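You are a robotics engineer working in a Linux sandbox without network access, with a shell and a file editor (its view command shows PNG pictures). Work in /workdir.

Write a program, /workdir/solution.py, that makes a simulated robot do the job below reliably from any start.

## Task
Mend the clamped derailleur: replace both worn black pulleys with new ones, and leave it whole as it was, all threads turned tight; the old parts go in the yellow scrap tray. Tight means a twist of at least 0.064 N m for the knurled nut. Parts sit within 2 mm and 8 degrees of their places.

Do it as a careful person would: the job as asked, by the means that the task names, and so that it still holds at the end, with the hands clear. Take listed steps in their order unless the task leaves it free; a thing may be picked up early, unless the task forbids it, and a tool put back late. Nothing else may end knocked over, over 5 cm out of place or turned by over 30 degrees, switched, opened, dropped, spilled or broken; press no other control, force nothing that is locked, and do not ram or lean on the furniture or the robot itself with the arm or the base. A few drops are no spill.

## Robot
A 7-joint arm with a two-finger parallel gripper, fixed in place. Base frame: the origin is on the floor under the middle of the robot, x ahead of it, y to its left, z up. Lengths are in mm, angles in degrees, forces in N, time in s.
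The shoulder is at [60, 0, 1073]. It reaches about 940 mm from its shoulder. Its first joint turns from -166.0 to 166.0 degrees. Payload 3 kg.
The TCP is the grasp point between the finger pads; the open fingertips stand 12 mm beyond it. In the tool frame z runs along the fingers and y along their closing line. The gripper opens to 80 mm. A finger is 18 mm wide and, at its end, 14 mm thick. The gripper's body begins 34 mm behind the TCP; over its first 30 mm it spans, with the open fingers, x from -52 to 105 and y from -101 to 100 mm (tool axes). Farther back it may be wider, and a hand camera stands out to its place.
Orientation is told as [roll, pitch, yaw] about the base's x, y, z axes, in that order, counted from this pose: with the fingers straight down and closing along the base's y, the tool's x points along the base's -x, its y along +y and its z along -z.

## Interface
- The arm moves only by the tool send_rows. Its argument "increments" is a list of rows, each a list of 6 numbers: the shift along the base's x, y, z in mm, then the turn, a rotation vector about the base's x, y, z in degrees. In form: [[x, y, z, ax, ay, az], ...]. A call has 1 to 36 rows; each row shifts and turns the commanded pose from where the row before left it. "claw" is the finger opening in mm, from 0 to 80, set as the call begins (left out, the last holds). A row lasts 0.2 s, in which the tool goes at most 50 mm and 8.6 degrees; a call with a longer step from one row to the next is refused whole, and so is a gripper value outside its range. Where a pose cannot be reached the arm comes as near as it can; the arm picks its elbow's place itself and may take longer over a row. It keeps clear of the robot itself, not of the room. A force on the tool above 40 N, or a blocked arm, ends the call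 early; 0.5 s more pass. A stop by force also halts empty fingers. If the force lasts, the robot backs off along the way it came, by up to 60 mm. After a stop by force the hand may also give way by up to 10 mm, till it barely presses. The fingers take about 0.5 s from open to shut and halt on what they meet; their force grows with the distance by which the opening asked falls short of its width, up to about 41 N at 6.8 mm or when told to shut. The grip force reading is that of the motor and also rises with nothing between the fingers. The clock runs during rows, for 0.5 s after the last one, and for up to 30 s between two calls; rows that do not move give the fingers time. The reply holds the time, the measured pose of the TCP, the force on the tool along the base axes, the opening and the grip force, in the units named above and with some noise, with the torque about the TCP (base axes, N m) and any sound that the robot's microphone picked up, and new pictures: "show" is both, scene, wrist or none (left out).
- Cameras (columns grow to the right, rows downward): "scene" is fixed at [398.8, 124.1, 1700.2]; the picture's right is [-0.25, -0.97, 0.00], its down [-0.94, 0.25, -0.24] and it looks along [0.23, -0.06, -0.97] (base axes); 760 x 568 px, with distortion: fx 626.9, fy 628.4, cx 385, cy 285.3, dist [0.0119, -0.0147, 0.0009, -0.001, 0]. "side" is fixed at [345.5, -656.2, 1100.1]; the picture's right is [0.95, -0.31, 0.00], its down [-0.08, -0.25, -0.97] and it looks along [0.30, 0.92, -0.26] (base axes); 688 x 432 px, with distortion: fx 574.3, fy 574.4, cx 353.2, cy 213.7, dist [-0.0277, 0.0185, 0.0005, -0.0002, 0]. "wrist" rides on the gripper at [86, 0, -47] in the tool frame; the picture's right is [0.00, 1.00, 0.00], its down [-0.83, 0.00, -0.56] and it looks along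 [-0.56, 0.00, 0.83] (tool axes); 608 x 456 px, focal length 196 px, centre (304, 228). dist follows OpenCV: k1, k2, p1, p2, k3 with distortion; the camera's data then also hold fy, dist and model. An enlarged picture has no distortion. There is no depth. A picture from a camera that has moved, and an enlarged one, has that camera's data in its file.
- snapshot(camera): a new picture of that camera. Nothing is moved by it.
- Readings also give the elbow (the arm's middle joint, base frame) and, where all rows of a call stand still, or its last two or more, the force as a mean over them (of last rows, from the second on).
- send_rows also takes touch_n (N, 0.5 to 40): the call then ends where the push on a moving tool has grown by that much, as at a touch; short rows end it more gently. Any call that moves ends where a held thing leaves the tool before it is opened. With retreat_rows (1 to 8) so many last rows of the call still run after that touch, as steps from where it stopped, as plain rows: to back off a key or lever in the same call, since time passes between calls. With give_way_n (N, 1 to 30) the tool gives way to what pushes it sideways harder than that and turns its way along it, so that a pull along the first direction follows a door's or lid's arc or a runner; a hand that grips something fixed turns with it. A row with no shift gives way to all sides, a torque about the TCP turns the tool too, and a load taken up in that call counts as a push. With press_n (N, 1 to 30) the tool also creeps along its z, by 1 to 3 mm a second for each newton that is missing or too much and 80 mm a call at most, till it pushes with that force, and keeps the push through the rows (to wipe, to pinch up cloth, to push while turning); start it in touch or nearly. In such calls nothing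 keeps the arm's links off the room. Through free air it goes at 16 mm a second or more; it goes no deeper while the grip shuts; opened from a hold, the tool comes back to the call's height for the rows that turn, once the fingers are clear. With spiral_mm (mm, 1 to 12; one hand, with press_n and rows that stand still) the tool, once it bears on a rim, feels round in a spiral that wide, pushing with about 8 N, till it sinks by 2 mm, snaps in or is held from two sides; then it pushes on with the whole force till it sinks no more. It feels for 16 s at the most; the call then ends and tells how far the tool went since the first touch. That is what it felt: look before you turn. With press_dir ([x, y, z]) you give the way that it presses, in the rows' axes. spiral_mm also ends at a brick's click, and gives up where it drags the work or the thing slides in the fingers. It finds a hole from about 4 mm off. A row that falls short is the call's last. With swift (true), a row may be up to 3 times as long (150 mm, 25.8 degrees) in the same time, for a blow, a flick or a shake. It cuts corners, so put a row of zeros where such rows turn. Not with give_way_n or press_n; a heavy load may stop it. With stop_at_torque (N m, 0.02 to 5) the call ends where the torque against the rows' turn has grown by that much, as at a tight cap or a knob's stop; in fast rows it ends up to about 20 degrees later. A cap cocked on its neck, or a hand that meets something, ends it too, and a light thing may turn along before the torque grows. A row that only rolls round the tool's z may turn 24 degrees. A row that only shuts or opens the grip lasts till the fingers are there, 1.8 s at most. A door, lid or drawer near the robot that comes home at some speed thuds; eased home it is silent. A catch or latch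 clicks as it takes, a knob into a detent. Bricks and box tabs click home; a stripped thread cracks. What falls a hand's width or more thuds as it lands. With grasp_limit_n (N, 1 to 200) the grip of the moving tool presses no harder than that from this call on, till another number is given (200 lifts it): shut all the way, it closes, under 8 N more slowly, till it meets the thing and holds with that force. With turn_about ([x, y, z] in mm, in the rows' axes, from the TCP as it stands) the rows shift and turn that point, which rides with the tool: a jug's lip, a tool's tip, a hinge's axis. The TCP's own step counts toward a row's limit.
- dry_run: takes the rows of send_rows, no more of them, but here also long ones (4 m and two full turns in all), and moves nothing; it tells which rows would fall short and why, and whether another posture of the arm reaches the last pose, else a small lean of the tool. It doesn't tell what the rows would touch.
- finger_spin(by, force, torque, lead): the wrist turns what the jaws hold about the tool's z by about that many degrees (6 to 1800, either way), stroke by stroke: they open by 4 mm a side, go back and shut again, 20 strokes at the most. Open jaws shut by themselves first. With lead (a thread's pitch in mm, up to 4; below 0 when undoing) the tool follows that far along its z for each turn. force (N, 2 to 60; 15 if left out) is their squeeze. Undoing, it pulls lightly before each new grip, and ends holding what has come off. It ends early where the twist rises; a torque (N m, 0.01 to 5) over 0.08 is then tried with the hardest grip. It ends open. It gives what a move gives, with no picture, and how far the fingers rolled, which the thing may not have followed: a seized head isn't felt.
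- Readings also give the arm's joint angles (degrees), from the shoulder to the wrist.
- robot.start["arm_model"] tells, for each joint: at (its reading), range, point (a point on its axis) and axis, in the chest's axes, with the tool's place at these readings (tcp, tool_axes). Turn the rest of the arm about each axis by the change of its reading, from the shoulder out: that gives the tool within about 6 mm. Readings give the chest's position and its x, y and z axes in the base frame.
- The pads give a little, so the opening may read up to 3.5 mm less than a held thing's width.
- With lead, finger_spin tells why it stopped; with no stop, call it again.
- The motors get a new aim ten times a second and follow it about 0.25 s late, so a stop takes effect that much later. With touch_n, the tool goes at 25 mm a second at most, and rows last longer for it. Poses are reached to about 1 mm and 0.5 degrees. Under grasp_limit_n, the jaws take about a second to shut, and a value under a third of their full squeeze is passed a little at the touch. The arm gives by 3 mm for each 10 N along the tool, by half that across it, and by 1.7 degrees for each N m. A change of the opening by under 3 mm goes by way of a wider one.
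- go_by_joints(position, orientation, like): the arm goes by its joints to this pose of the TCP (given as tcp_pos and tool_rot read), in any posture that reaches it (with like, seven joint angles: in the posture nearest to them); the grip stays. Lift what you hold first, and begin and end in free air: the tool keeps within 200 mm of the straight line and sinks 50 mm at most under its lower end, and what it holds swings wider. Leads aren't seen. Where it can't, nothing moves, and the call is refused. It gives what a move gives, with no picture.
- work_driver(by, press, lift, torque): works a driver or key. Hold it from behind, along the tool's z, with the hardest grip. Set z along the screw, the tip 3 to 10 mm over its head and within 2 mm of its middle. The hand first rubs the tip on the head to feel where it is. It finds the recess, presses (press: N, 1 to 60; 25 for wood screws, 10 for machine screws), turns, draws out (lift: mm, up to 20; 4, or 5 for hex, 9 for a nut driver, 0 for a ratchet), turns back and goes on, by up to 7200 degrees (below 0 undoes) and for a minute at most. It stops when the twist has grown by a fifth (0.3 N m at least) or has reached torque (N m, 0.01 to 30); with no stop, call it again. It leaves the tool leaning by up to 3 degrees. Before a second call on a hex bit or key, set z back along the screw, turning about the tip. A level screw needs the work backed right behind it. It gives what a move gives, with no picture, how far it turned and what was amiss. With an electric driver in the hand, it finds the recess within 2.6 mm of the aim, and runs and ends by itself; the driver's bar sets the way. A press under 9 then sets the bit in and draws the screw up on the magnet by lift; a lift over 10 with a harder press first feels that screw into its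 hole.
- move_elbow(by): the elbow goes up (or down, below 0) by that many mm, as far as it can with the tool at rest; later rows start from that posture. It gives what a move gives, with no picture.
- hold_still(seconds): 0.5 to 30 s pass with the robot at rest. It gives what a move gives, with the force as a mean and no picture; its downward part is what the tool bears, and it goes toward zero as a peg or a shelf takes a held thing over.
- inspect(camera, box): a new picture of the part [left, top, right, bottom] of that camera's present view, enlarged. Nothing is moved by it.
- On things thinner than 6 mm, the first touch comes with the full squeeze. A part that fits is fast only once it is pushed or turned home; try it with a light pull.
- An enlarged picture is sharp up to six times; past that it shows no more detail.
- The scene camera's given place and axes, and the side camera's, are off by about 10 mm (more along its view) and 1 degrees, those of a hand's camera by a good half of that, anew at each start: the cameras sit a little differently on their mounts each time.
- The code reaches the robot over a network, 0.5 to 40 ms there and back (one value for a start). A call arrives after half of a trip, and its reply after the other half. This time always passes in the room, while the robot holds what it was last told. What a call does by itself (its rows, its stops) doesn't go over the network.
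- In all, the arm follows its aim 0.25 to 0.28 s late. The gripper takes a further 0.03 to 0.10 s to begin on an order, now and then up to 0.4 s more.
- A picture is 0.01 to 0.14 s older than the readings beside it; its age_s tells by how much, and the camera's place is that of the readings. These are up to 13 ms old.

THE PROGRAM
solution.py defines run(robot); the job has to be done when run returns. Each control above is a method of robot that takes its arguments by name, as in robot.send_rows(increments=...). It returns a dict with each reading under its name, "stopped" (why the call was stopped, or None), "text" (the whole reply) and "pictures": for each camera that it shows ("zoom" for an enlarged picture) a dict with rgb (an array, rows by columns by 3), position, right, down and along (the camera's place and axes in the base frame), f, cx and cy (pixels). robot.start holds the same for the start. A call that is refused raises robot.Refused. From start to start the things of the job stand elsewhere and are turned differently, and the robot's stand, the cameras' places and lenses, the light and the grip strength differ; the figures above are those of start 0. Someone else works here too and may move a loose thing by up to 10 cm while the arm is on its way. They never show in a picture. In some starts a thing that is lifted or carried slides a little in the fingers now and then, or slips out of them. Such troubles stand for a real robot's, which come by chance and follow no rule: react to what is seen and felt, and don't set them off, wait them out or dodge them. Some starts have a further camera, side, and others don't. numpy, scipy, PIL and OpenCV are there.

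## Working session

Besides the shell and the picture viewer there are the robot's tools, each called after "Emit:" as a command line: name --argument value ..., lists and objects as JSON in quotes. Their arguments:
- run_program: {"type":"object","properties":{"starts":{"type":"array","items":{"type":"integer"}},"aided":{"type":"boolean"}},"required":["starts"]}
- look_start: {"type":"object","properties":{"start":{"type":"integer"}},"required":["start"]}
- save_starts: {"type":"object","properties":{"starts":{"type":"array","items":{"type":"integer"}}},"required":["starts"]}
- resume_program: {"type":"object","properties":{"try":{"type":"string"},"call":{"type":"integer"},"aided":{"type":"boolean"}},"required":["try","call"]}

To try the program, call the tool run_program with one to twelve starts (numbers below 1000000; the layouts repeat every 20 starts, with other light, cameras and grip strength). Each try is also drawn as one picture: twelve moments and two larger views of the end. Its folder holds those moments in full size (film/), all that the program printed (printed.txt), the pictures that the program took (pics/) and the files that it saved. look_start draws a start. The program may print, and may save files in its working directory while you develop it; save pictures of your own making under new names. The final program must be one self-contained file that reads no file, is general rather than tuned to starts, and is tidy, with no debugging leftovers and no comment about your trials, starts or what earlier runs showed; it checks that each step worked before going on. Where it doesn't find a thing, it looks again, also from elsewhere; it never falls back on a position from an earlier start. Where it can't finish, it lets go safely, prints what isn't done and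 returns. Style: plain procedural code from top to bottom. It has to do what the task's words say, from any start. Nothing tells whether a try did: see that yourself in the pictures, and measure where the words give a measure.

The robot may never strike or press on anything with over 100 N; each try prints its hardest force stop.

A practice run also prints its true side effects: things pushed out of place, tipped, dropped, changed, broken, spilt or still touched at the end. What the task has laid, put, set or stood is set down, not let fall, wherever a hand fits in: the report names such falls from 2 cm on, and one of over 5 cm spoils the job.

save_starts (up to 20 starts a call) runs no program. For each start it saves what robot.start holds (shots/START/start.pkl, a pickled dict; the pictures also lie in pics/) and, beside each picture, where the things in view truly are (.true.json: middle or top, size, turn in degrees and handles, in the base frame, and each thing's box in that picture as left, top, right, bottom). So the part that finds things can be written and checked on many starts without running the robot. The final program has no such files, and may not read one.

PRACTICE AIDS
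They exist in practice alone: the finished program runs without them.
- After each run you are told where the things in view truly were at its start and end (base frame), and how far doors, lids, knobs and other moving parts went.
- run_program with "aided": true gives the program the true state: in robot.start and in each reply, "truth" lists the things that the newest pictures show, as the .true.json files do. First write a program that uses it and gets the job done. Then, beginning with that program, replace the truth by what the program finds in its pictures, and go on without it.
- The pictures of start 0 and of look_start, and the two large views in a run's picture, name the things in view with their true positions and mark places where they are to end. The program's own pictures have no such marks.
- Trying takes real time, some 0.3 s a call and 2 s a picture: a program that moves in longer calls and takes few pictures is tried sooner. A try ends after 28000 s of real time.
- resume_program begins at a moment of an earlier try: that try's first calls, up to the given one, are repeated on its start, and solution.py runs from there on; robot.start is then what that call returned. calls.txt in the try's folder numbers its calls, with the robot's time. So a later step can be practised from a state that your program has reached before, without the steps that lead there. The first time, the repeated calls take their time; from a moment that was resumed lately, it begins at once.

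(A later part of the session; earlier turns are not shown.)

```bash
cd /workdir; cat > solution.py <<'E'
import numpy as np, pickle
from scipy.spatial.transform import Rotation as Ro
from PIL import Image
def run(robot):
    st=robot.start
    print(st.keys())
    print(st['truth'])
    cur={'p':np.array(st['tcp_pos']),'R':Ro.from_euler('xyz',st['tool_rot'],degrees=True)}
    def go(p,rpy,**k):
        R=Ro.from_euler('xyz',rpy,degrees=True)
        d=np.array(p)-cur['p']; w=np.degrees((R*cur['R'].inv()).as_rotvec())
        n=int(max(np.linalg.norm(d)/30,np.linalg.norm(w)/8))+1
        r=robot.send_rows(increments=[list(d/n)+list(w/n)]*n,**k)
        cur['p']=np.array(p,float);cur['R']=R
        print(r['text'])
        return r
    def proj(c,P):
        v=np.array(P)-c['position']; z=v@c['along']
        return c['cx']+c['f']*(v@c['right'])/z, c['cy']+c['f']*(v@c['down'])/z, z
    def zoom(name,P,half):
        c=robot.snapshot(camera='wrist')['pictures']['wrist']
        u,v,z=proj(c,P); h=half*c['f']/z
        r=robot.inspect(camera='wrist',box=[int(u-h),int(v-h*.75),int(u+h),int(v+h*.75)])
        zz=r['pictures']['zoom']
        print(name,r['text'],{a:(b if a!='rgb' else b.shape) for a,b in zz.items()})
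        Image.fromarray(zz['rgb']).save(name+'.png')
        Image.fromarray(c['rgb']).save(name+'_full.png')
    r=robot.inspect(camera='scene',box=[160,0,490,190]); Image.fromarray(r['pictures']['zoom']['rgb']).save('card.png')
    r=robot.inspect(camera='side',box=[370,235,480,320]); Image.fromarray(r['pictures']['zoom']['rgb']).save('side_der.png')
    r=robot.inspect(camera='side',box=[310,305,480,405]); Image.fromarray(r['pictures']['zoom']['rgb']).save('side_board.png')
    go([668,95,880],[0,0,0])
    zoom('a',[668,95,795],75)
    go([668,95,830],[0,0,0])
    zoom('b',[668,131,795],30)
    go([580,-56,850],[0,0,0])
    zoom('c',[580,-56,755],100)
    go([536,-18,800],[0,0,0])
    zoom('d',[536,-18,760],40)
    go([600,-56,900],[0,0,0])
E
```

```text
(no output)
```

Emit:
run_program --starts '[0]' --aided true

```text
start 0: the program ran to its end; ended at 12 s after 16 calls; force stops 0; side effects: none; picture: runs/002_start0/film.png
truly, at the start (base frame, mm): cage plate middle [668.0, 95.0, 795.0], turned -90.0 degrees; new red pulley middle [536.0, -18.0, 762.0], turned -89.0 degrees; new red pulley middle [537.0, -94.0, 762.0], turned -89.0 degrees; knurled nut middle [668.0, 131.0, 798.0], turned -90.0 degrees; knurled nut middle [668.0, 59.0, 798.0], turned -90.0 degrees; worn black pulley middle [668.0, 131.0, 787.0], turned -90.0 degrees; worn black pulley middle [668.0, 59.0, 787.0], turned -90.0 degrees; yellow scrap tray top [639.0, 225.0, 747.0], turned -5.0 degrees; yellow scrap tray middle [639.0, 226.0, 756.0], turned -5.0 degrees
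truly, at the end (base frame, mm): cage plate middle [668.0, 95.0, 795.0], turned -90.0 degrees; new red pulley middle [536.0, -18.0, 762.0], turned -89.0 degrees; new red pulley middle [537.0, -94.0, 762.0], turned -89.0 degrees; knurled nut middle [668.0, 131.0, 798.0], turned -90.0 degrees; knurled nut middle [668.0, 59.0, 798.0], turned -90.0 degrees; worn black pulley middle [668.0, 131.0, 787.0], turned -90.0 degrees; worn black pulley middle [668.0, 59.0, 787.0], turned -90.0 degrees; yellow scrap tray top [639.0, 225.0, 747.0], turned -5.0 degrees; peg board middle [586.0, -55.0, 751.0], turned -89.0 degrees; shiny fourteen-tooth sprocket middle [608.0, -190.0, 777.0], turned -90.0 degrees; shiny eighteen-tooth sprocket middle [656.0, -190.0, 785.0], turned -90.0 degrees; shiny twenty-five-tooth sprocket middle [705.0, -190.0, 799.0], turned -90.0 degrees; slotted block middle [703.0, -190.0, 751.0], turned -90.0 degrees; shiny twenty-two-tooth sprocket middle [753.0, -190.0, 793.0], turned -90.0 degrees; shiny thirty-two-tooth sprocket middle [801.0, -190.0, 813.0], turned -90.0 degrees; sprocket spacer middle [607.0, -312.0, 767.0], turned -90.0 degrees
: [0.0, 0.1, 0.4]
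moment: [0.0, 0.0, -0.01]
grip_width: 80.3
grip_force: 0.0
joint angles: [21.6, 32.4, -13.0, 112.4, 11.7, 36.6, 1.1]
elbow: [285.7, 70.2, 1294.2]
joints allow a turn about the tool's z of: [140.0, -250.0]
chest position: [-0.2, -0.1, 1073.1]
chest axes: [[1.0, 0.0, 0.0], [0.0, 1.0, 0.0], [0.0, 0.0, 1.0]]
b 6.00 times; it has an f, cx and cy of its own {'position': array([582.1,  94.7, 876.7]), 'right': array([-2.e-04,  1.e+00,  6.e-04]), 'down': array([ 8.288e-01, -2.000e-04,  5.596e-01]), 'along': array([ 5.596e-01,  6.000e-04, -8.288e-01]), 'f': 1173.3, 'cx': -59.0, 'cy': -24.0, 'age_s': 0.095, 'rgb': (456, 608, 3)}
clock: 8.2
tcp_pos: [579.5, -54.9, 849.3]
tool_rot: [0.1, -0.1, 0.1]
ft_force: [0.5, 0.6, -0.8]
moment: [-0.06, 0.01, 0.03]
grip_width: 80.3
grip_force: 0.1
joint angles: [11.7, 18.3, -16.8, 132.9, 10.7, 29.9, -13.8]
elbow: [237.2, 13.3, 1347.8]
joints allow a turn about the tool's z of: [160.0, -240.0]
chest position: [-0.2, 0.0, 1073.1]
chest axes: [[1.0, 0.0, 0.0], [0.0, 1.0, -0.0001], [0.0, 0.0001, 1.0]]
c 2.58 times; it has an f, cx and cy of its own {'position': array([493.6, -55.4, 896.7]), 'right': array([-1.e-04,  1.e+00,  4.e-04]), 'down': array([ 0.8277, -0.    ,  0.5612]), 'along': array([ 5.612e-01,  4.000e-04, -8.277e-01]), 'f': 503.8, 'cx': 309.2, 'cy': 255.1, 'age_s': 0.123, 'rgb': (456, 608, 3)}
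clock: 9.9
tcp_pos: [537.0, -18.0, 799.3]
tool_rot: [-0.1, -0.1, 0.0]
ft_force: [-1.0, -1.1, 0.2]
moment: [0.0, -0.01, 0.02]
grip_width: 80.3
grip_force: 0.1
joint angles: [13.5, 20.6, -13.4, 140.7, 13.9, 19.6, -12.2]
elbow: [245.9, 25.2, 1339.4]
joints allow a turn about the tool's z of: [160.0, -250.0]
chest position: [-0.1, -0.1, 1073.1]
chest axes: [[1.0, 0.0, -0.0001], [0.0, 1.0, 0.0], [0.0001, 0.0, 1.0]]
d 4.60 times; it has an f, cx and cy of its own {'position': array([451. , -17.4, 846.2]), 'right': array([ 2.e-04,  1.e+00, -8.e-04]), 'down': array([8.275e-01, 3.000e-04, 5.616e-01]), 'along': array([ 5.616e-01, -7.000e-04, -8.275e-01]), 'f': 900.7, 'cx': 310.9, 'cy': 64.5, 'age_s': 0.125, 'rgb': (456, 608, 3)}
clock: 12.0
tcp_pos: [599.6, -55.5, 900.9]
tool_rot: [0.0, 0.1, 0.1]
ft_force: [0.6, 0.0, -0.8]
moment: [-0.02, -0.01, 0.02]
grip_width: 80.3
grip_force: 0.0
joint angles: [12.4, 14.3, -18.2, 128.6, 7.2, 38.1, -11.0]
elbow: [217.8, 9.2, 1360.2]
joints allow a turn about the tool's z of: [160.0, -210.0]
chest position: [-0.2, -0.1, 1073.1]
chest axes: [[1.0, 0.0, 0.0], [0.0, 1.0, 0.0], [0.0, 0.0, 1.0]]
```

```bash
cd /workdir; ls runs/002_start0 runs/002_start0/pics; head -c 1500 runs/002_start0/printed.txt; cat > mont.py <<'E'
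import sys
from PIL import Image
def mont(files,out,cols=2,scale=1):
    ims=[Image.open(f).convert('RGB') for f in files]
    w=max(i.width for i in ims);h=max(i.height for i in ims)
    W=Image.new('RGB',(w*cols,h*((len(ims)+cols-1)//cols)))
    for k,i in enumerate(ims): W.paste(i,((k%cols)*w,(k//cols)*h))
    if scale!=1: W=W.resize((int(W.width*scale),int(W.height*scale)),Image.LANCZOS)
    W.save(out)
if __name__=='__main__':
    mont(sys.argv[4:],sys.argv[1],int(sys.argv[2]),float(sys.argv[3]))
E
cd runs/002_start0; python3 ../../mont.py /tmp/m.png 2 1 card.png side_der.png side_board.png b_full.png;  python3 ../../mont.py /tmp/m2.png 2 1 a.png b.png c.png d.png
```

```text
runs/002_start0:
a.png
a_full.png
b.png
b_full.png
c.png
c_full.png
calls.txt
card.png
d.png
d_full.png
film
film.png
pics
printed.txt
side_board.png
side_der.png
solution.py

runs/002_start0/pics:
000_scene.json
000_scene.png
000_side.json
000_side.png
000_wrist.json
000_wrist.png
001_zoom.json
001_zoom.png
002_zoom.json
002_zoom.png
003_zoom.json
003_zoom.png
005_wrist.json
005_wrist.png
006_zoom.json
006_zoom.png
009_wrist.json
009_wrist.png
010_zoom.json
010_zoom.png
012_wrist.json
012_wrist.png
013_zoom.json
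013_zoom.png
015_wrist.json
015_wrist.png
016_zoom.json
016_zoom.png
dict_keys(['stopped', 'text', 'clock', 'tcp_pos', 'tool_rot', 'ft_force', 'moment', 'grip_width', 'grip_force', 'joint angles', 'elbow', 'chest position', 'chest axes', 'truth', 'pictures', 'arm_model'])
[{'name': 'cage plate', 'centre': [668.0, 95.0, 795.0], 'size': [102.0, 30.0, 8.0], 'yaw': -90.0, 'tilt': 0, 'foot_top_z': [791.0, 799.0]}, {'name': 'new red pulley', 'centre': [536.0, -18.0, 762.0], 'size': [49.0, 49.0, 8.0], 'yaw': -89.0, 'tilt': 0, 'foot_top_z': [758.0, 766.0]}, {'name': 'new red pulley', 'centre': [537.0, -94.0, 762.0], 'size': [49.0, 49.0, 8.0], 'yaw': -89.0, 'tilt': 0, 'foot_top_z': [758.0, 766.0]}, {'name': 'knurled nut', 'centre': [668.0, 131.0, 798.0], 'size': [15.0, 15.0, 10.0], 'yaw': -90.0, 'tilt': 0, 'foot_top_z': [793.0, 803.0]}, {'name': 'knurled nut', 'centre': [668.0, 59.0, 798.0], 'size': [15.0, 15.0, 10.0], 'yaw': -90.0, 'tilt': 0, 'foot_top_z': [793.0, 803.0]}, {'name': 'worn black pulley', 'centre': [668.0, 131.0, 787.0], 'size': [49.0, 49.0, 8.0], 'yaw': -90.0, 'tilt': 0, 'foot_top_z': [783.0, 791.0]}, {'name': 'worn black pulley', 'centre': [668.0, 59.0, 787.0], 'size': [49.0, 49.0, 8.0], 'yaw': -90.0, 'tilt': 0, 'foot_top_z': [783.0, 791.0]}, {'name': 'yellow scrap tray', 'top': [639.0, 225.0, 747.0], 'size': [82.0, 132.0], 'yaw': -5.0}, {'name': 'yellow scrap tray', 'centre': [639.0, 226.0, 756.0], 'size': [90.0, 140.0, 26.0], 'yaw': -5.0, 'tilt': 2, 'foot_top_z': [740.0, 772.0]}]
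clock: 4.4
tcp_pos: [667.8, 94.8, 878.4]
tool_rot: [0.
```

View /tmp/m.png

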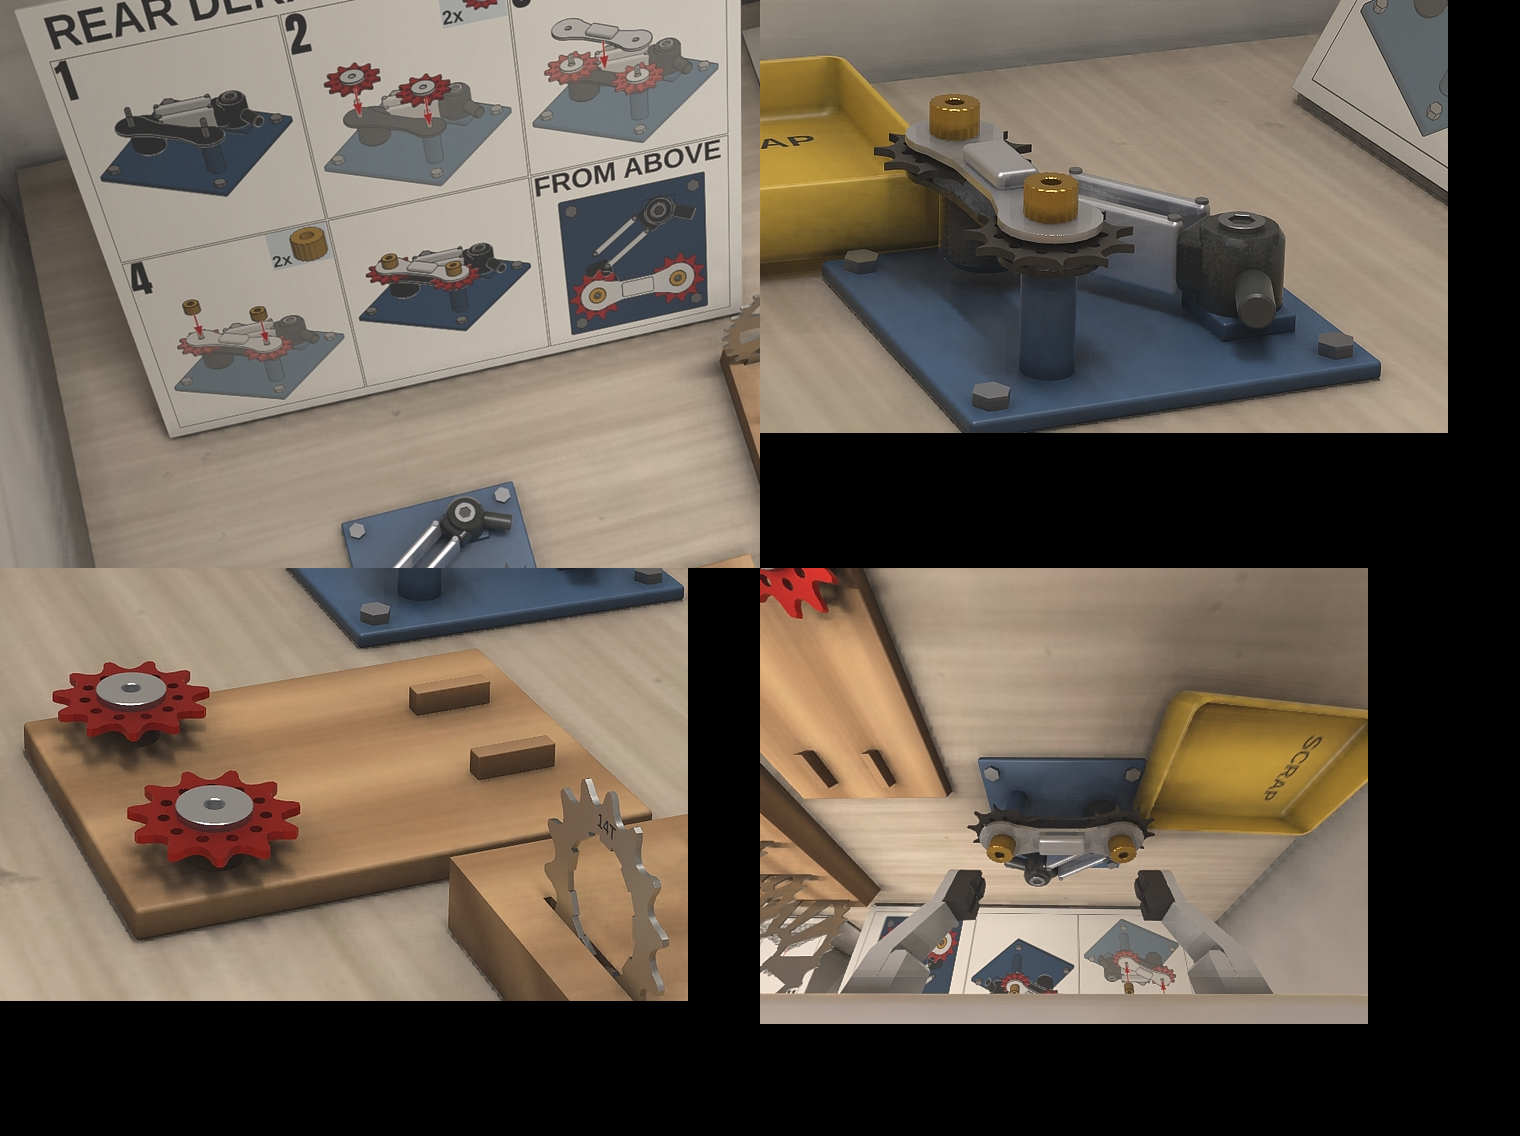

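View /tmp/m2.png

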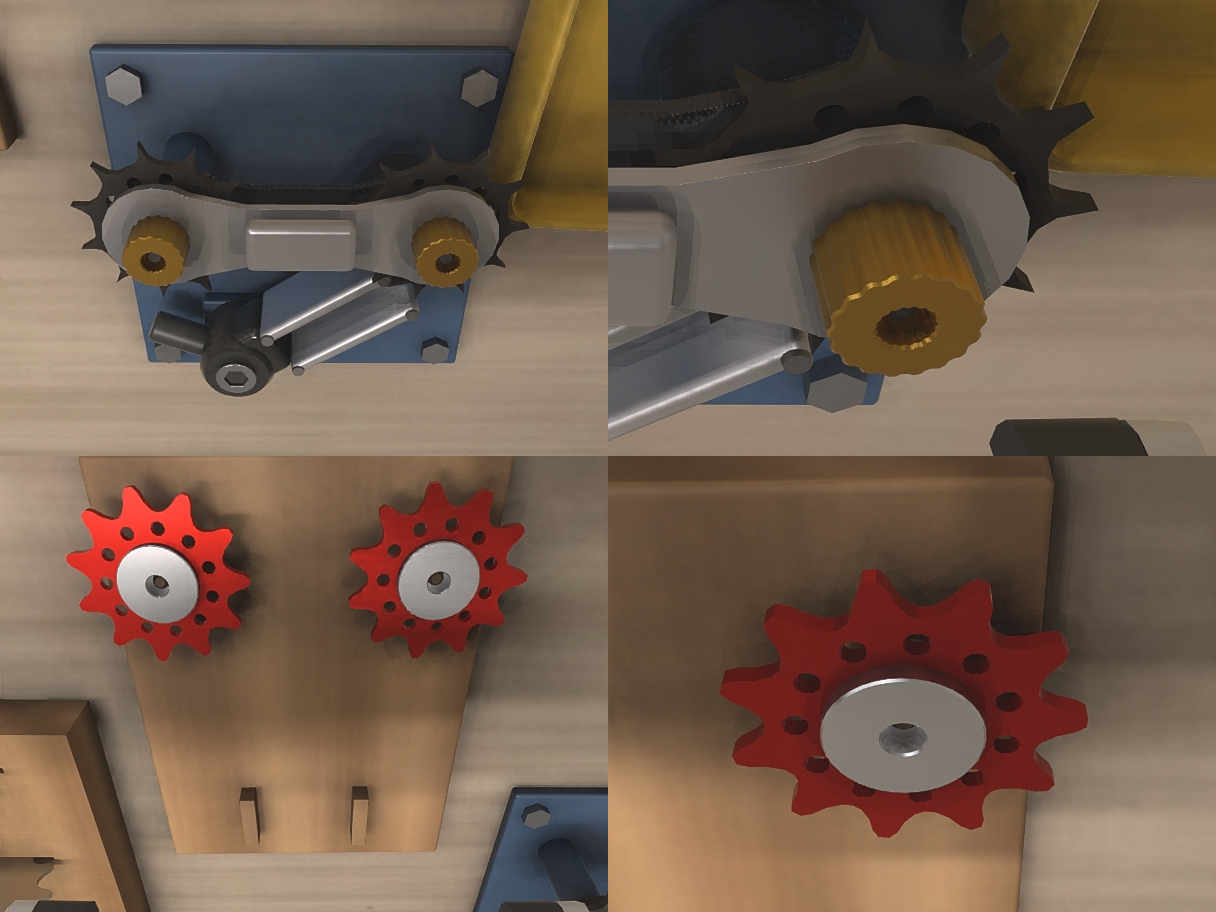

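```bash
cd /workdir; cat > devlib.py <<'E'
import numpy as np, pickle
from scipy.spatial.transform import Rotation as Ro
from PIL import Image
cur={}
def init(robot):
    st=robot.start
    cur.update(robot=robot,p=np.array(st['tcp_pos'],float),R=Ro.from_euler('xyz',st['tool_rot'],degrees=True))
def short(r,tag=''):
    extra=[l for l in r['text'].split('\n') if l.split(':')[0] not in ('clock','tcp_pos','tool_rot','ft_force','moment','grip_width','grip_force','joint angles','elbow','chest position','chest axes',"joints allow a turn about the tool's z of")]
    print(tag,r['clock'],r['tcp_pos'],r['tool_rot'],'F',r['ft_force'],'M',r['moment'],'w',r['grip_width'],'g',r['grip_force'],'|',r['stopped'],'|',extra)
def sync(r):
    cur['p']=np.array(r['tcp_pos'],float);cur['R']=Ro.from_euler('xyz',r['tool_rot'],degrees=True)
def go(p,rpy=None,step=30,tag='go',**k):
    R=cur['R'] if rpy is None else Ro.from_euler('xyz',rpy,degrees=True)
    d=np.array(p)-cur['p']; w=np.degrees((R*cur['R'].inv()).as_rotvec())
    n=min(36,int(max(np.linalg.norm(d)/step,np.linalg.norm(w)/8))+1)
    r=cur['robot'].send_rows(increments=[list(d/n)+list(w/n)]*n,**k)
    cur['p']=np.array(p,float);cur['R']=R
    if r['stopped']: sync(r)
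    short(r,tag)
    return r
def still(n=1,tag='still',**k):
    r=cur['robot'].send_rows(increments=[[0]*6]*n,**k); short(r,tag); return r
def proj(c,P):
    v=np.array(P)-c['position']; z=v@c['along']
    return c['cx']+c['f']*(v@c['right'])/z, c['cy']+c['f']*(v@c['down'])/z, z
def zoom(name,P,half,cam='wrist'):
    robot=cur['robot']
    c=robot.snapshot(camera=cam)['pictures'][cam] if cam=='wrist' else robot.start['pictures'].get(cam) or robot.snapshot(camera=cam)['pictures'][cam]
    u,v,z=proj(c,P); h=half*c['f']/z
    r=robot.inspect(camera=cam,box=[int(u-h),int(v-h*.75),int(u+h),int(v+h*.75)])
    zz=r['pictures']['zoom']
    Image.fromarray(zz['rgb']).save(name+'.png')
    if 'truth' in r: print(name,[(t['name'][-6:],t['centre'],t['yaw'],t['tilt']) for t in r['truth'] if 'centre' in t and any(s in t['name'] for s in('nut','cage','pulley'))])
    return zz
E
cat > body.py <<'E'
def run(robot):
    init(robot)
    N=[668,131,798]
    go([668,131,850],[0,0,45],claw=26)
    go([668,131,807],step=10)
    still(3)
    zoom('s0',[668,131,805],50,'side')
    zoom('w0',N,30)
    for i in range(8):
        r=robot.finger_spin(by=-360,lead=-0.8,force=15); short(r,'spin'); sync(r)
        if i==0: print(r['text'],r.keys())
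        zoom(f's{i+1}',[668,131,805],50,'side')
        if r['grip_force']>3: break
E
cat devlib.py body.py > solution.py
```

```text
(no output)
```

Emit:
run_program --starts '[0]' --aided true

```text
start 0: the program ran to its end; ended at 97 s after 12 calls; force stops 1, the hardest at 40 N; side effects: none; picture: runs/003_start0/film.png
truly, at the start (base frame, mm): cage plate middle [668.0, 95.0, 795.0], turned -90.0 degrees; new red pulley middle [536.0, -18.0, 762.0], turned -89.0 degrees; new red pulley middle [537.0, -94.0, 762.0], turned -89.0 degrees; knurled nut middle [668.0, 131.0, 798.0], turned -90.0 degrees; knurled nut middle [668.0, 59.0, 798.0], turned -90.0 degrees; worn black pulley middle [668.0, 131.0, 787.0], turned -90.0 degrees; worn black pulley middle [668.0, 59.0, 787.0], turned -90.0 degrees; yellow scrap tray top [639.0, 225.0, 747.0], turned -5.0 degrees; yellow scrap tray middle [639.0, 226.0, 756.0], turned -5.0 degrees
truly, at the end (base frame, mm): cage plate middle [668.0, 96.0, 794.0], turned -90.0 degrees; new red pulley middle [536.0, -18.0, 762.0], turned -89.0 degrees; new red pulley middle [537.0, -94.0, 762.0], turned -89.0 degrees; knurled nut middle [668.0, 131.0, 798.0], turned -90.0 degrees; knurled nut middle [668.0, 59.0, 798.0], turned -90.0 degrees; worn black pulley middle [668.0, 132.0, 787.0], turned -90.0 degrees; worn black pulley middle [668.0, 60.0, 787.0], turned -90.0 degrees; yellow scrap tray top [639.0, 225.0, 747.0], turned -5.0 degrees; yellow scrap tray middle [639.0, 226.0, 756.0], turned -5.0 degrees; peg board middle [586.0, -55.0, 751.0], turned -89.0 degrees; leaflet middle [946.0, 48.0, 873.0], turned -91.0 degrees; shiny eighteen-tooth sprocket middle [656.0, -190.0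, 785.0], turned -90.0 degrees; shiny twenty-five-tooth sprocket middle [705.0, -190.0, 799.0], turned -90.0 degrees; shiny fourteen-tooth sprocket middle [608.0, -190.0, 777.0], turned -90.0 degrees; slotted block middle [703.0, -190.0, 751.0], turned -90.0 degrees; shiny twenty-two-tooth sprocket middle [753.0, -190.0, 793.0], turned -90.0 degrees
mmanded pose is now the measured one | ['stops so far: 1, the hardest at 40 N', 'stopped: the force on the tool passed its limit at 40 N (the readings are from after the stop); the commanded pose is now the measured one', 'fingers rolled: -114.0', 'strokes: 3']
clock: 34.2
tcp_pos: [671.0, 130.3, 811.0]
tool_rot: [-0.3, 0.5, -157.1]
ft_force: [-2.0, 0.3, 2.2]
moment: [-0.09, 0.04, 0.0]
grip_width: 24.2
grip_force: 0.2
joint angles: [-11.7, 38.1, 24.3, 109.5, -24.1, 37.0, -175.5]
elbow: [313.1, -21.2, 1276.3]
chest position: [-0.3, -0.1, 1073.1]
chest axes: [[1.0, 0.0, 0.0001], [0.0, 1.0, 0.0], [-0.0001, 0.0, 1.0]]
stops so far: 1, the hardest at 40 N
stopped: the force on the tool passed its limit at 40 N (the readings are from after the stop); the commanded pose is now the measured one
fingers rolled: -114.0
strokes: 3 dict_keys(['stopped', 'text', 'clock', 'tcp_pos', 'tool_rot', 'ft_force', 'moment', 'grip_width', 'grip_force', 'joint angles', 'elbow', 'chest position', 'chest axes', 'stops so far', 'fingers rolled', 'strokes', 'truth', 'pictures'])
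s1 [(' plate', [668.0, 95.0, 794.0], -90.0, 0), ('pulley', [536.0, -18.0, 762.0], -89.0, 0), ('pulley', [537.0, -94.0, 762.0], -89.0, 0), ('ed nut', [668.0, 131.0, 798.0], -90.0, 0), ('ed nut', [668.0, 59.0, 798.0], -90.0, 0), ('pulley', [668.0, 131.0, 787.0], -90.0, 0), ('pulley', [668.0, 59.0, 787.0], -90.0, 0)]
spin 66.4 [667.4, 130.9, 812.5] [-0.2, 0.7, -156.3] F [-0.2, 0.0, 0.1] M [-0.01, -0.02, 0.0] w 22.9 g 0.1 | None | ['mean force: [-0.04, -0.27, -0.13]', 'stops so far: 1, the hardest at 40 N', 'fingers rolled: -360.0', 'strokes: 3']
s2 [(' plate', [668.0, 96.0, 794.0], -90.0, 0), ('pulley', [536.0, -18.0, 762.0], -89.0, 0), ('pulley', [537.0, -94.0, 762.0], -89.0, 0), ('ed nut', [668.0, 131.0, 798.0], -90.0, 0), ('ed nut', [668.0, 59.0, 798.0], -90.0, 0), ('pulley', [668.0, 132.0, 787.0], -90.0, 0), ('pulley', [668.0, 60.0, 787.0], -90.0, 0)]
spin 96.5 [667.4, 131.3, 815.9] [0.0, 1.0, -156.3] F [0.5, -0.3, -0.7] M [0.01, 0.01, 0.0] w 0.1 g 10.6 | the grip shut on nothing | ['stops so far: 1, the hardest at 40 N', 'fingers rolled: -360.0', 'strokes: 3', 'stopped: the grip shut on nothing']
s3 [(' plate', [668.0, 96.0, 794.0], -90.0, 0), ('pulley', [536.0, -18.0, 762.0], -89.0, 0), ('pulley', [537.0, -94.0, 762.0], -89.0, 0), ('ed nut', [668.0, 131.0, 798.0], -90.0, 0), ('ed nut', [668.0, 59.0, 798.0], -90.0, 0), ('pulley', [668.0, 132.0, 787.0], -90.0, 0), ('pulley', [668.0, 60.0, 787.0], -90.0, 0)]
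```

```bash
cd /workdir/runs/003_start0; cut -c1-400 printed.txt | head -8; cat calls.txt | cut -c1-200; python3 ../../mont.py /tmp/m.png 2 0.8 s0.png w0.png s1.png s3.png
```

```text
go 3.4 [668.2, 132.0, 848.3] [0.0, 0.2, 45.0] F [-0.1, 1.1, 1.0] M [-0.03, -0.01, -0.02] w 26.1 g 0.1 | None | []
go 4.9 [667.1, 131.7, 806.5] [-0.1, 0.1, 44.9] F [0.6, -0.1, 0.0] M [0.01, 0.03, 0.0] w 26.1 g 0.0 | None | []
still 6.1 [667.1, 131.8, 806.3] [-0.1, 0.1, 44.9] F [-0.3, 0.1, -0.4] M [-0.04, 0.01, 0.02] w 26.1 g 0.1 | None | ['mean force: [0.02, -0.29, -0.37]']
s0 [(' plate', [668.0, 95.0, 795.0], -90.0, 0), ('pulley', [536.0, -18.0, 762.0], -89.0, 0), ('pulley', [537.0, -94.0, 762.0], -89.0, 0), ('ed nut', [668.0, 131.0, 798.0], -90.0, 0), ('ed nut', [668.0, 59.0, 798.0], -90.0, 0), ('pulley', [668.0, 131.0, 787.0], -90.0, 0), ('pulley', [668.0, 59.0, 787.0], -90.0, 0)]
w0 [(' plate', [668.0, 95.0, 795.0], -90.0, 0), ('pulley', [536.0, -18.0, 762.0], -89.0, 0), ('pulley', [537.0, -94.0, 762.0], -89.0, 0), ('ed nut', [668.0, 131.0, 798.0], -90.0, 0), ('ed nut', [668.0, 59.0, 798.0], -90.0, 0), ('pulley', [668.0, 131.0, 787.0], -90.0, 0), ('pulley', [668.0, 59.0, 787.0], -90.0, 0)]
spin 34.2 [671.0, 130.3, 811.0] [-0.3, 0.5, -157.1] F [-2.0, 0.3, 2.2] M [-0.09, 0.04, 0.0] w 24.2 g 0.2 | the force on the tool passed its limit at 40 N (the readings are from after the stop); the commanded pose is now the measured one | ['stops so far: 1, the hardest at 40 N', 'stopped: the force on the tool passed its limit at 40 N (the readings are from after the stop); the commanded pose is n
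clock: 34.2
tcp_pos: [671.0, 130.3, 811.0]
1 3.4 s send_rows
2 4.9 s send_rows
3 6.1 s send_rows
4 6.1 s inspect
5 6.4 s snapshot
6 6.4 s inspect
7 34.2 s finger_spin
8 34.3 s inspect
9 66.4 s finger_spin
10 66.4 s inspect
11 96.5 s finger_spin
12 96.6 s inspect
```

View /tmp/m.png

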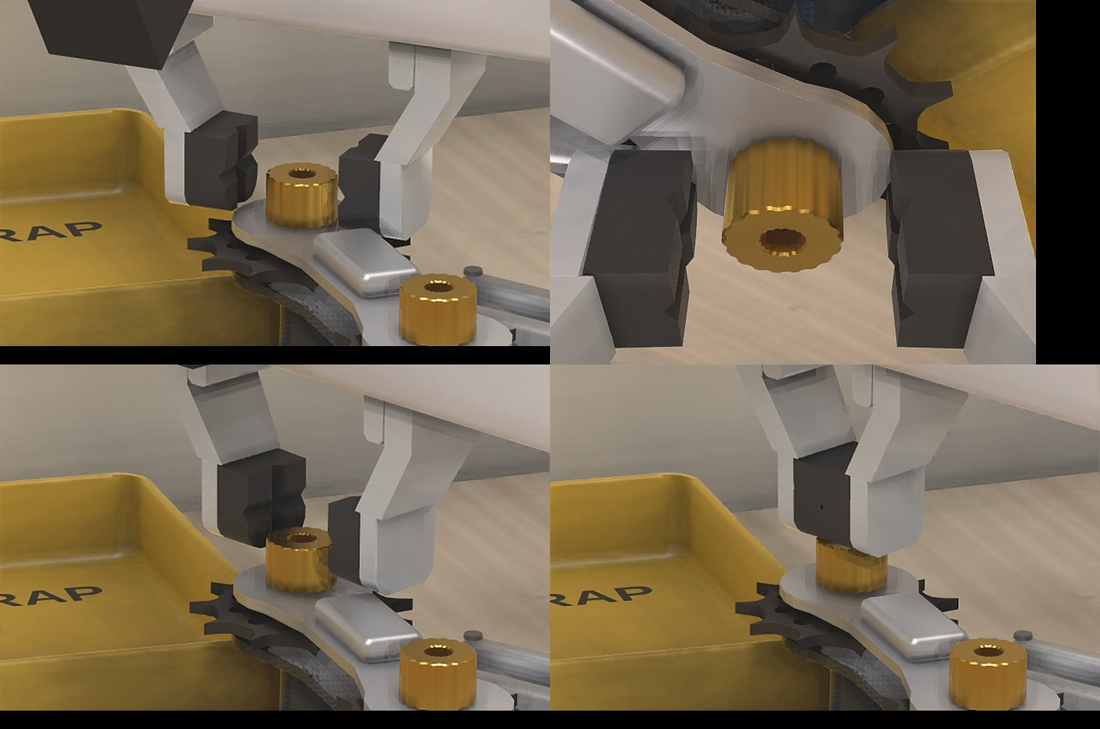

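```bash
cd /workdir; cat >> devlib.py <<'E'
def settle(p,tag='settle',n=3):
    for i in range(n):
        r=cur['robot'].send_rows(increments=[[0]*6]) if i==0 else r
        e=np.array(p)-np.array(r['tcp_pos'])
        if np.linalg.norm(e)<0.2: break
        r=cur['robot'].send_rows(increments=[list(e)+[0,0,0],[0]*6]); cur['p']=cur['p']+e
        short(r,tag)
    return r
def rows(rs,tag='rows',**k):
    r=cur['robot'].send_rows(increments=[list(map(float,x)) for x in rs],**k)
    for x in rs:
        cur['p']=cur['p']+np.array(x[:3]); cur['R']=Ro.from_rotvec(np.radians(x[3:]))*cur['R']
    if r['stopped']: sync(r)
    short(r,tag); return r
Z=[0]*6
E
cat > body.py <<'E'
def run(robot):
    init(robot)
    N=[668,131,798]
    go([668,131,850],[0,0,45],claw=23)
    go([668,131,807],step=10)
    settle([668,131,806.5])
    for i in range(14):
        rows([Z],'shut',claw=0,grasp_limit_n=25)
        r=rows([[0,0,0.05,0,0,22.5]]*4+[Z,Z],'turn')
        r=rows([[0,0,1.5,0,0,0]]+[Z]*3,'pull')
        if i%4==0: zoom(f's{i+1}',[668,131,805],40,'side')
        if r['mean force'][2]>-1.5: break
        rows([[0,0,-1.5,0,0,0]],'unpull')
        rows([Z],'open',claw=22)
        rows([[0,0,0,0,0,-22.5]]*4,'back')
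    zoom('send',[668,131,805],40,'side')
    zoom('wend',[668,131,803],25)
E
cat devlib.py body.py > solution.py
```

```text
(no output)
```

Emit:
run_program --starts '[0]' --aided true

```text
start 0: the program ran to its end; ended at 35 s after 30 calls; force stops 0; side effects: mech nut is still touched; picture: runs/004_start0/film.png
truly, at the start (base frame, mm): cage plate middle [668.0, 95.0, 795.0], turned -90.0 degrees; new red pulley middle [536.0, -18.0, 762.0], turned -89.0 degrees; new red pulley middle [537.0, -94.0, 762.0], turned -89.0 degrees; knurled nut middle [668.0, 131.0, 798.0], turned -90.0 degrees; knurled nut middle [668.0, 59.0, 798.0], turned -90.0 degrees; worn black pulley middle [668.0, 131.0, 787.0], turned -90.0 degrees; worn black pulley middle [668.0, 59.0, 787.0], turned -90.0 degrees; yellow scrap tray top [639.0, 225.0, 747.0], turned -5.0 degrees; yellow scrap tray middle [639.0, 226.0, 756.0], turned -5.0 degrees
truly, at the end (base frame, mm): cage plate middle [668.0, 95.0, 795.0], turned -90.0 degrees; new red pulley middle [536.0, -18.0, 762.0], turned -89.0 degrees; new red pulley middle [537.0, -94.0, 762.0], turned -89.0 degrees; knurled nut middle [668.0, 131.0, 799.0], turned -105.0 degrees; knurled nut middle [668.0, 59.0, 798.0], turned -90.0 degrees; worn black pulley middle [668.0, 131.0, 787.0], turned -90.0 degrees; worn black pulley middle [668.0, 59.0, 787.0], turned -90.0 degrees; yellow scrap tray top [639.0, 225.0, 747.0], turned -5.0 degrees; yellow scrap tray middle [639.0, 226.0, 756.0], turned -5.0 degrees; peg board middle [586.0, -55.0, 751.0], turned -89.0 degrees; leaflet middle [946.0, 48.0, 873.0], turned -91.0 degrees; shiny eighteen-tooth sprocket middle [656.0, -190.0, 785.0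], turned -90.0 degrees; shiny twenty-five-tooth sprocket middle [705.0, -190.0, 799.0], turned -90.0 degrees; slotted block middle [703.0, -190.0, 751.0], turned -90.0 degrees; shiny fourteen-tooth sprocket middle [608.0, -190.0, 777.0], turned -90.0 degrees; shiny twenty-two-tooth sprocket middle [753.0, -190.0, 793.0], turned -90.0 degrees
ean force: [1.54, 3.54, -0.03]']
pull 20.7 [668.0, 131.1, 807.1] [0.1, 0.1, 134.8] F [0.5, 0.4, -2.3] M [-0.01, 0.01, -0.03] w 14.0 g 23.1 | None | ['mean force: [1.26, 1.53, -2.34]']
unpull 21.4 [668.0, 131.1, 807.1] [0.0, 0.1, 134.8] F [0.0, 0.8, -1.0] M [0.01, -0.01, -0.01] w 14.0 g 22.6 | None | []
open 22.3 [668.1, 131.1, 807.2] [0.0, 0.1, 134.8] F [-0.2, 0.9, 0.5] M [-0.02, -0.02, 0.02] w 22.0 g 0.2 | None | ['mean force: [-0.14, -0.16, -0.19]']
back 23.7 [668.1, 131.6, 807.9] [0.1, -0.1, 44.8] F [-0.3, -0.5, -0.1] M [-0.01, 0.0, -0.02] w 22.0 g 0.0 | None | []
shut 24.8 [668.2, 131.5, 807.9] [0.2, -0.1, 44.8] F [0.8, -0.5, 0.0] M [0.02, 0.01, -0.03] w 14.0 g 22.9 | None | ['mean force: [0.31, -0.14, -0.04]']
turn 26.6 [667.9, 131.5, 808.1] [0.2, 0.1, 135.0] F [0.4, -0.3, -0.1] M [-0.04, 0.03, 0.0] w 14.0 g 23.3 | None | ['mean force: [-0.03, 0.27, 0.03]']
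pull 27.9 [667.9, 131.6, 808.1] [0.2, 0.2, 134.9] F [-0.1, 0.3, -6.3] M [-0.04, 0.01, 0.02] w 14.0 g 23.0 | None | ['mean force: [1.12, 0.45, -4.95]']
unpull 28.6 [667.9, 131.6, 808.1] [0.2, 0.1, 134.9] F [-0.9, -0.3, 0.6] M [-0.02, 0.0, -0.02] w 14.0 g 22.6 | None | []
open 29.6 [667.8, 131.3, 807.1] [0.1, 0.1, 134.9] F [0.9, 0.1, -0.3] M [0.0, 0.02, -0.02] w 22.0 g 0.0 | None | ['mean force: [0.19, -0.15, 0.16]']
back 30.9 [668.4, 130.1, 808.2] [0.3, -0.2, 44.4] F [-0.8, -1.1, -0.1] M [0.03, 0.03, -0.03] w 22.0 g 0.1 | None | []
shut 31.9 [667.9, 131.5, 808.6] [0.2, 0.0, 45.0] F [0.4, 3.2, 1.6] M [0.04, 0.06, 0.0] w 13.9 g 23.6 | None | ['mean force: [-0.98, 1.21, 1.57]']
turn 33.6 [667.6, 131.5, 808.8] [0.0, -0.3, 135.3] F [-2.9, 2.2, 1.6] M [-0.01, 0.05, -0.02] w 13.9 g 23.4 | None | ['mean force: [-2.56, 1.23, 1.23]']
pull 34.9 [667.6, 131.5, 808.8] [0.0, -0.3, 135.3] F [-2.6, 1.7, -0.7] M [0.0, 0.06, -0.04] w 13.9 g 22.8 | None | ['mean force: [-2.15, 1.81, -1.05]']
send [(' plate', [668.0, 95.0, 795.0], -90.0, 0), ('pulley', [536.0, -18.0, 762.0], -89.0, 0), ('pulley', [537.0, -94.0, 762.0], -89.0, 0), ('ed nut', [668.0, 131.0, 799.0], -105.0, 0), ('ed nut', [668.0, 59.0, 798.0], -90.0, 0), ('pulley', [668.0, 131.0, 787.0], -90.0, 0), ('pulley', [668.0, 59.0, 787.0], -90.0, 0)]
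wend [(' plate', [668.0, 95.0, 795.0], -90.0, 0), ('pulley', [536.0, -18.0, 762.0], -89.0, 0), ('pulley', [537.0, -94.0, 762.0], -89.0, 0), ('ed nut', [668.0, 131.0, 799.0], -105.0, 0), ('ed nut', [668.0, 59.0, 798.0], -90.0, 0), ('pulley', [668.0, 131.0, 787.0], -90.0, 0), ('pulley', [668.0, 59.0, 787.0], -90.0, 0)]
```

```bash
cd /workdir; d=$(ls -d runs/* | tail -1); cut -c1-190 $d/printed.txt | head -40
```

```text
go 3.4 [667.2, 131.2, 848.1] [0.2, 0.1, 44.8] F [-0.4, 1.0, 0.9] M [-0.02, -0.04, -0.02] w 23.1 g 0.1 | None | []
go 5.0 [667.5, 131.4, 806.7] [0.0, 0.0, 44.7] F [0.5, -0.1, 0.1] M [0.01, 0.02, 0.0] w 23.1 g 0.0 | None | []
settle 6.6 [668.0, 131.2, 806.4] [0.0, 0.0, 44.7] F [0.1, -0.4, 0.5] M [0.0, 0.02, 0.0] w 23.1 g 0.1 | None | []
settle 7.6 [668.0, 131.2, 806.5] [0.0, 0.0, 44.7] F [-0.6, 0.7, 0.4] M [0.0, -0.05, 0.0] w 23.1 g 0.1 | None | []
shut 8.7 [667.9, 131.2, 806.4] [0.0, 0.0, 45.1] F [1.3, 0.9, 1.1] M [-0.01, -0.02, 0.02] w 14.1 g 22.8 | None | ['mean force: [-0.11, 0.33, 0.15]']
turn 10.4 [667.9, 131.3, 806.6] [0.1, 0.0, 135.3] F [-2.9, -0.3, -0.6] M [0.02, 0.01, 0.01] w 14.0 g 22.2 | None | ['mean force: [-3.43, -0.03, 0.19]']
pull 11.8 [667.9, 131.3, 806.6] [0.1, -0.1, 134.9] F [-2.5, 0.6, -4.1] M [0.05, 0.03, 0.02] w 14.0 g 22.3 | None | ['mean force: [-2.66, 0.22, -4.28]']
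s1 [(' plate', [668.0, 95.0, 795.0], -90.0, 0), ('pulley', [536.0, -18.0, 762.0], -89.0, 0), ('pulley', [537.0, -94.0, 762.0], -89.0, 0), ('ed nut', [668.0, 131.0, 798.0], -16.0, 0), ('ed nu
unpull 13.6 [667.9, 131.3, 806.6] [0.0, 0.0, 134.8] F [0.3, -1.0, -0.2] M [0.07, 0.01, -0.03] w 14.0 g 22.2 | None | []
open 15.3 [668.7, 131.3, 807.3] [0.0, 0.0, 134.8] F [1.4, 0.4, -0.1] M [0.0, -0.01, 0.02] w 22.5 g 0.0 | None | ['mean force: [0.22, 0.2, -0.41]']
back 16.6 [668.3, 131.0, 807.0] [0.2, -0.1, 44.6] F [0.6, 0.7, -0.5] M [-0.06, -0.03, 0.03] w 22.5 g 0.0 | None | []
shut 17.6 [667.9, 131.0, 806.8] [0.3, 0.0, 45.0] F [-4.2, 0.8, 1.0] M [0.03, 0.07, 0.02] w 14.0 g 23.5 | None | ['mean force: [-1.66, 0.85, 0.19]']
turn 19.3 [668.0, 131.1, 807.1] [0.0, 0.1, 134.9] F [1.3, 4.0, 0.0] M [0.02, 0.0, -0.02] w 14.0 g 23.3 | None | ['mean force: [1.54, 3.54, -0.03]']
pull 20.7 [668.0, 131.1, 807.1] [0.1, 0.1, 134.8] F [0.5, 0.4, -2.3] M [-0.01, 0.01, -0.03] w 14.0 g 23.1 | None | ['mean force: [1.26, 1.53, -2.34]']
unpull 21.4 [668.0, 131.1, 807.1] [0.0, 0.1, 134.8] F [0.0, 0.8, -1.0] M [0.01, -0.01, -0.01] w 14.0 g 22.6 | None | []
open 22.3 [668.1, 131.1, 807.2] [0.0, 0.1, 134.8] F [-0.2, 0.9, 0.5] M [-0.02, -0.02, 0.02] w 22.0 g 0.2 | None | ['mean force: [-0.14, -0.16, -0.19]']
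back 23.7 [668.1, 131.6, 807.9] [0.1, -0.1, 44.8] F [-0.3, -0.5, -0.1] M [-0.01, 0.0, -0.02] w 22.0 g 0.0 | None | []
shut 24.8 [668.2, 131.5, 807.9] [0.2, -0.1, 44.8] F [0.8, -0.5, 0.0] M [0.02, 0.01, -0.03] w 14.0 g 22.9 | None | ['mean force: [0.31, -0.14, -0.04]']
turn 26.6 [667.9, 131.5, 808.1] [0.2, 0.1, 135.0] F [0.4, -0.3, -0.1] M [-0.04, 0.03, 0.0] w 14.0 g 23.3 | None | ['mean force: [-0.03, 0.27, 0.03]']
pull 27.9 [667.9, 131.6, 808.1] [0.2, 0.2, 134.9] F [-0.1, 0.3, -6.3] M [-0.04, 0.01, 0.02] w 14.0 g 23.0 | None | ['mean force: [1.12, 0.45, -4.95]']
unpull 28.6 [667.9, 131.6, 808.1] [0.2, 0.1, 134.9] F [-0.9, -0.3, 0.6] M [-0.02, 0.0, -0.02] w 14.0 g 22.6 | None | []
open 29.6 [667.8, 131.3, 807.1] [0.1, 0.1, 134.9] F [0.9, 0.1, -0.3] M [0.0, 0.02, -0.02] w 22.0 g 0.0 | None | ['mean force: [0.19, -0.15, 0.16]']
back 30.9 [668.4, 130.1, 808.2] [0.3, -0.2, 44.4] F [-0.8, -1.1, -0.1] M [0.03, 0.03, -0.03] w 22.0 g 0.1 | None | []
shut 31.9 [667.9, 131.5, 808.6] [0.2, 0.0, 45.0] F [0.4, 3.2, 1.6] M [0.04, 0.06, 0.0] w 13.9 g 23.6 | None | ['mean force: [-0.98, 1.21, 1.57]']
turn 33.6 [667.6, 131.5, 808.8] [0.0, -0.3, 135.3] F [-2.9, 2.2, 1.6] M [-0.01, 0.05, -0.02] w 13.9 g 23.4 | None | ['mean force: [-2.56, 1.23, 1.23]']
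pull 34.9 [667.6, 131.5, 808.8] [0.0, -0.3, 135.3] F [-2.6, 1.7, -0.7] M [0.0, 0.06, -0.04] w 13.9 g 22.8 | None | ['mean force: [-2.15, 1.81, -1.05]']
send [(' plate', [668.0, 95.0, 795.0], -90.0, 0), ('pulley', [536.0, -18.0, 762.0], -89.0, 0), ('pulley', [537.0, -94.0, 762.0], -89.0, 0), ('ed nut', [668.0, 131.0, 799.0], -105.0, 0), ('ed
wend [(' plate', [668.0, 95.0, 795.0], -90.0, 0), ('pulley', [536.0, -18.0, 762.0], -89.0, 0), ('pulley', [537.0, -94.0, 762.0], -89.0, 0), ('ed nut', [668.0, 131.0, 799.0], -105.0, 0), ('ed
```

```bash
cd /workdir; python3 - <<'E'
s=open('devlib.py').read()
s=s.replace("cur={}\n","cur={}\nimport builtins\ndef print(*a):\n    with open('log.txt','a') as f: builtins.print(*a,file=f)\n")
s=s.replace("""print(tag,r['clock'],r['tcp_pos'],r['tool_rot'],'F',r['ft_force'],'M',r['moment'],'w',r['grip_width'],'g',r['grip_force'],'|',r['stopped'],'|',extra)""","""print(tag,r['clock'],*r['tcp_pos'],'r',*r['tool_rot'],'cmd',*np.round(cur['p'],1),'F',*r.get('mean force',r['ft_force']),'M',*r['moment'],'w',r['grip_width'],'g',r['grip_force'],*[e for e in extra if not e.startswith(('mean force','stops so'))])""")
open('devlib.py','w').write(s)
E
cat > body.py <<'E'
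def run(robot):
    init(robot)
    N=[668,131,798]
    go([668,131,850],[0,0,45],claw=23)
    for i in range(3): still(2)
    r=robot.hold_still(seconds=3); short(r,'hold')
    for d in [.3,.3,.3,.3,-.3,-.3,-.3,1,-1,2,-2,5,-5]:
        rows([[d,0,0,0,0,0]],'x%.1f'%d)
    still(3)
    go([668,131,807],step=10)
    settle([668,131,806.5])
    for i in range(40):
        rows([Z],'shut',claw=0,grasp_limit_n=25)
        r0=rows([[0,0,0.05,0,0,22.5]]*4+[Z],'turn')
        r=rows([[0,0,3,0,0,0]]+[Z]*2,'pull')
        if i%4==0: zoom(f's{i+1}',[668,131,805],40,'side')
        if r['tcp_pos'][2]-r0['tcp_pos'][2]>1.5: break
        rows([[0,0,-3,0,0,0]],'unpull')
        rows([Z]*2+[[0,0,0,0,0,-22.5]]*4,'back',claw=22)
    rows([[0,0,5,0,0,0]]*2+[Z]*2,'lift')
    zoom('send',[668,131,805],40,'side')
    zoom('wend',[668,131,810],25)
E
cat devlib.py body.py > solution.py
```

```text
(no output)
```

Emit:
run_program --starts '[0]' --aided true

```text
start 0: the program ran to its end; ended at 201 s after 158 calls; force stops 0; side effects: mech nut is still touched; picture: runs/005_start0/film.png
truly, at the start (base frame, mm): cage plate middle [668.0, 95.0, 795.0], turned -90.0 degrees; new red pulley middle [536.0, -18.0, 762.0], turned -89.0 degrees; new red pulley middle [537.0, -94.0, 762.0], turned -89.0 degrees; knurled nut middle [668.0, 131.0, 798.0], turned -90.0 degrees; knurled nut middle [668.0, 59.0, 798.0], turned -90.0 degrees; worn black pulley middle [668.0, 131.0, 787.0], turned -90.0 degrees; worn black pulley middle [668.0, 59.0, 787.0], turned -90.0 degrees; yellow scrap tray top [639.0, 225.0, 747.0], turned -5.0 degrees; yellow scrap tray middle [639.0, 226.0, 756.0], turned -5.0 degrees
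truly, at the end (base frame, mm): cage plate middle [668.0, 95.0, 795.0], turned -90.0 degrees; new red pulley middle [536.0, -18.0, 762.0], turned -89.0 degrees; new red pulley middle [537.0, -94.0, 762.0], turned -89.0 degrees; knurled nut middle [669.0, 131.0, 815.0], turned -14.0 degrees; knurled nut middle [668.0, 59.0, 798.0], turned -90.0 degrees; worn black pulley middle [668.0, 131.0, 787.0], turned -90.0 degrees; worn black pulley middle [668.0, 59.0, 787.0], turned -90.0 degrees; yellow scrap tray top [639.0, 225.0, 747.0], turned -5.0 degrees; yellow scrap tray middle [639.0, 226.0, 756.0], turned -5.0 degrees; peg board middle [586.0, -55.0, 751.0], turned -89.0 degrees; leaflet middle [946.0, 48.0, 873.0], turned -91.0 degrees; shiny eighteen-tooth sprocket middle [656.0, -190.0, 785.0], turned -90.0 degrees; shiny twenty-five-tooth sprocket middle [705.0, -190.0, 799.0], turned -90.0 degrees; shiny fourteen-tooth sprocket middle [608.0, -190.0, 777.0], turned -90.0 degrees; slotted block middle [703.0, -190.0, 751.0], turned -90.0 degrees; shiny twenty-two-tooth sprocket middle [753.0, -190.0, 793.0], turned -90.0 degrees
```

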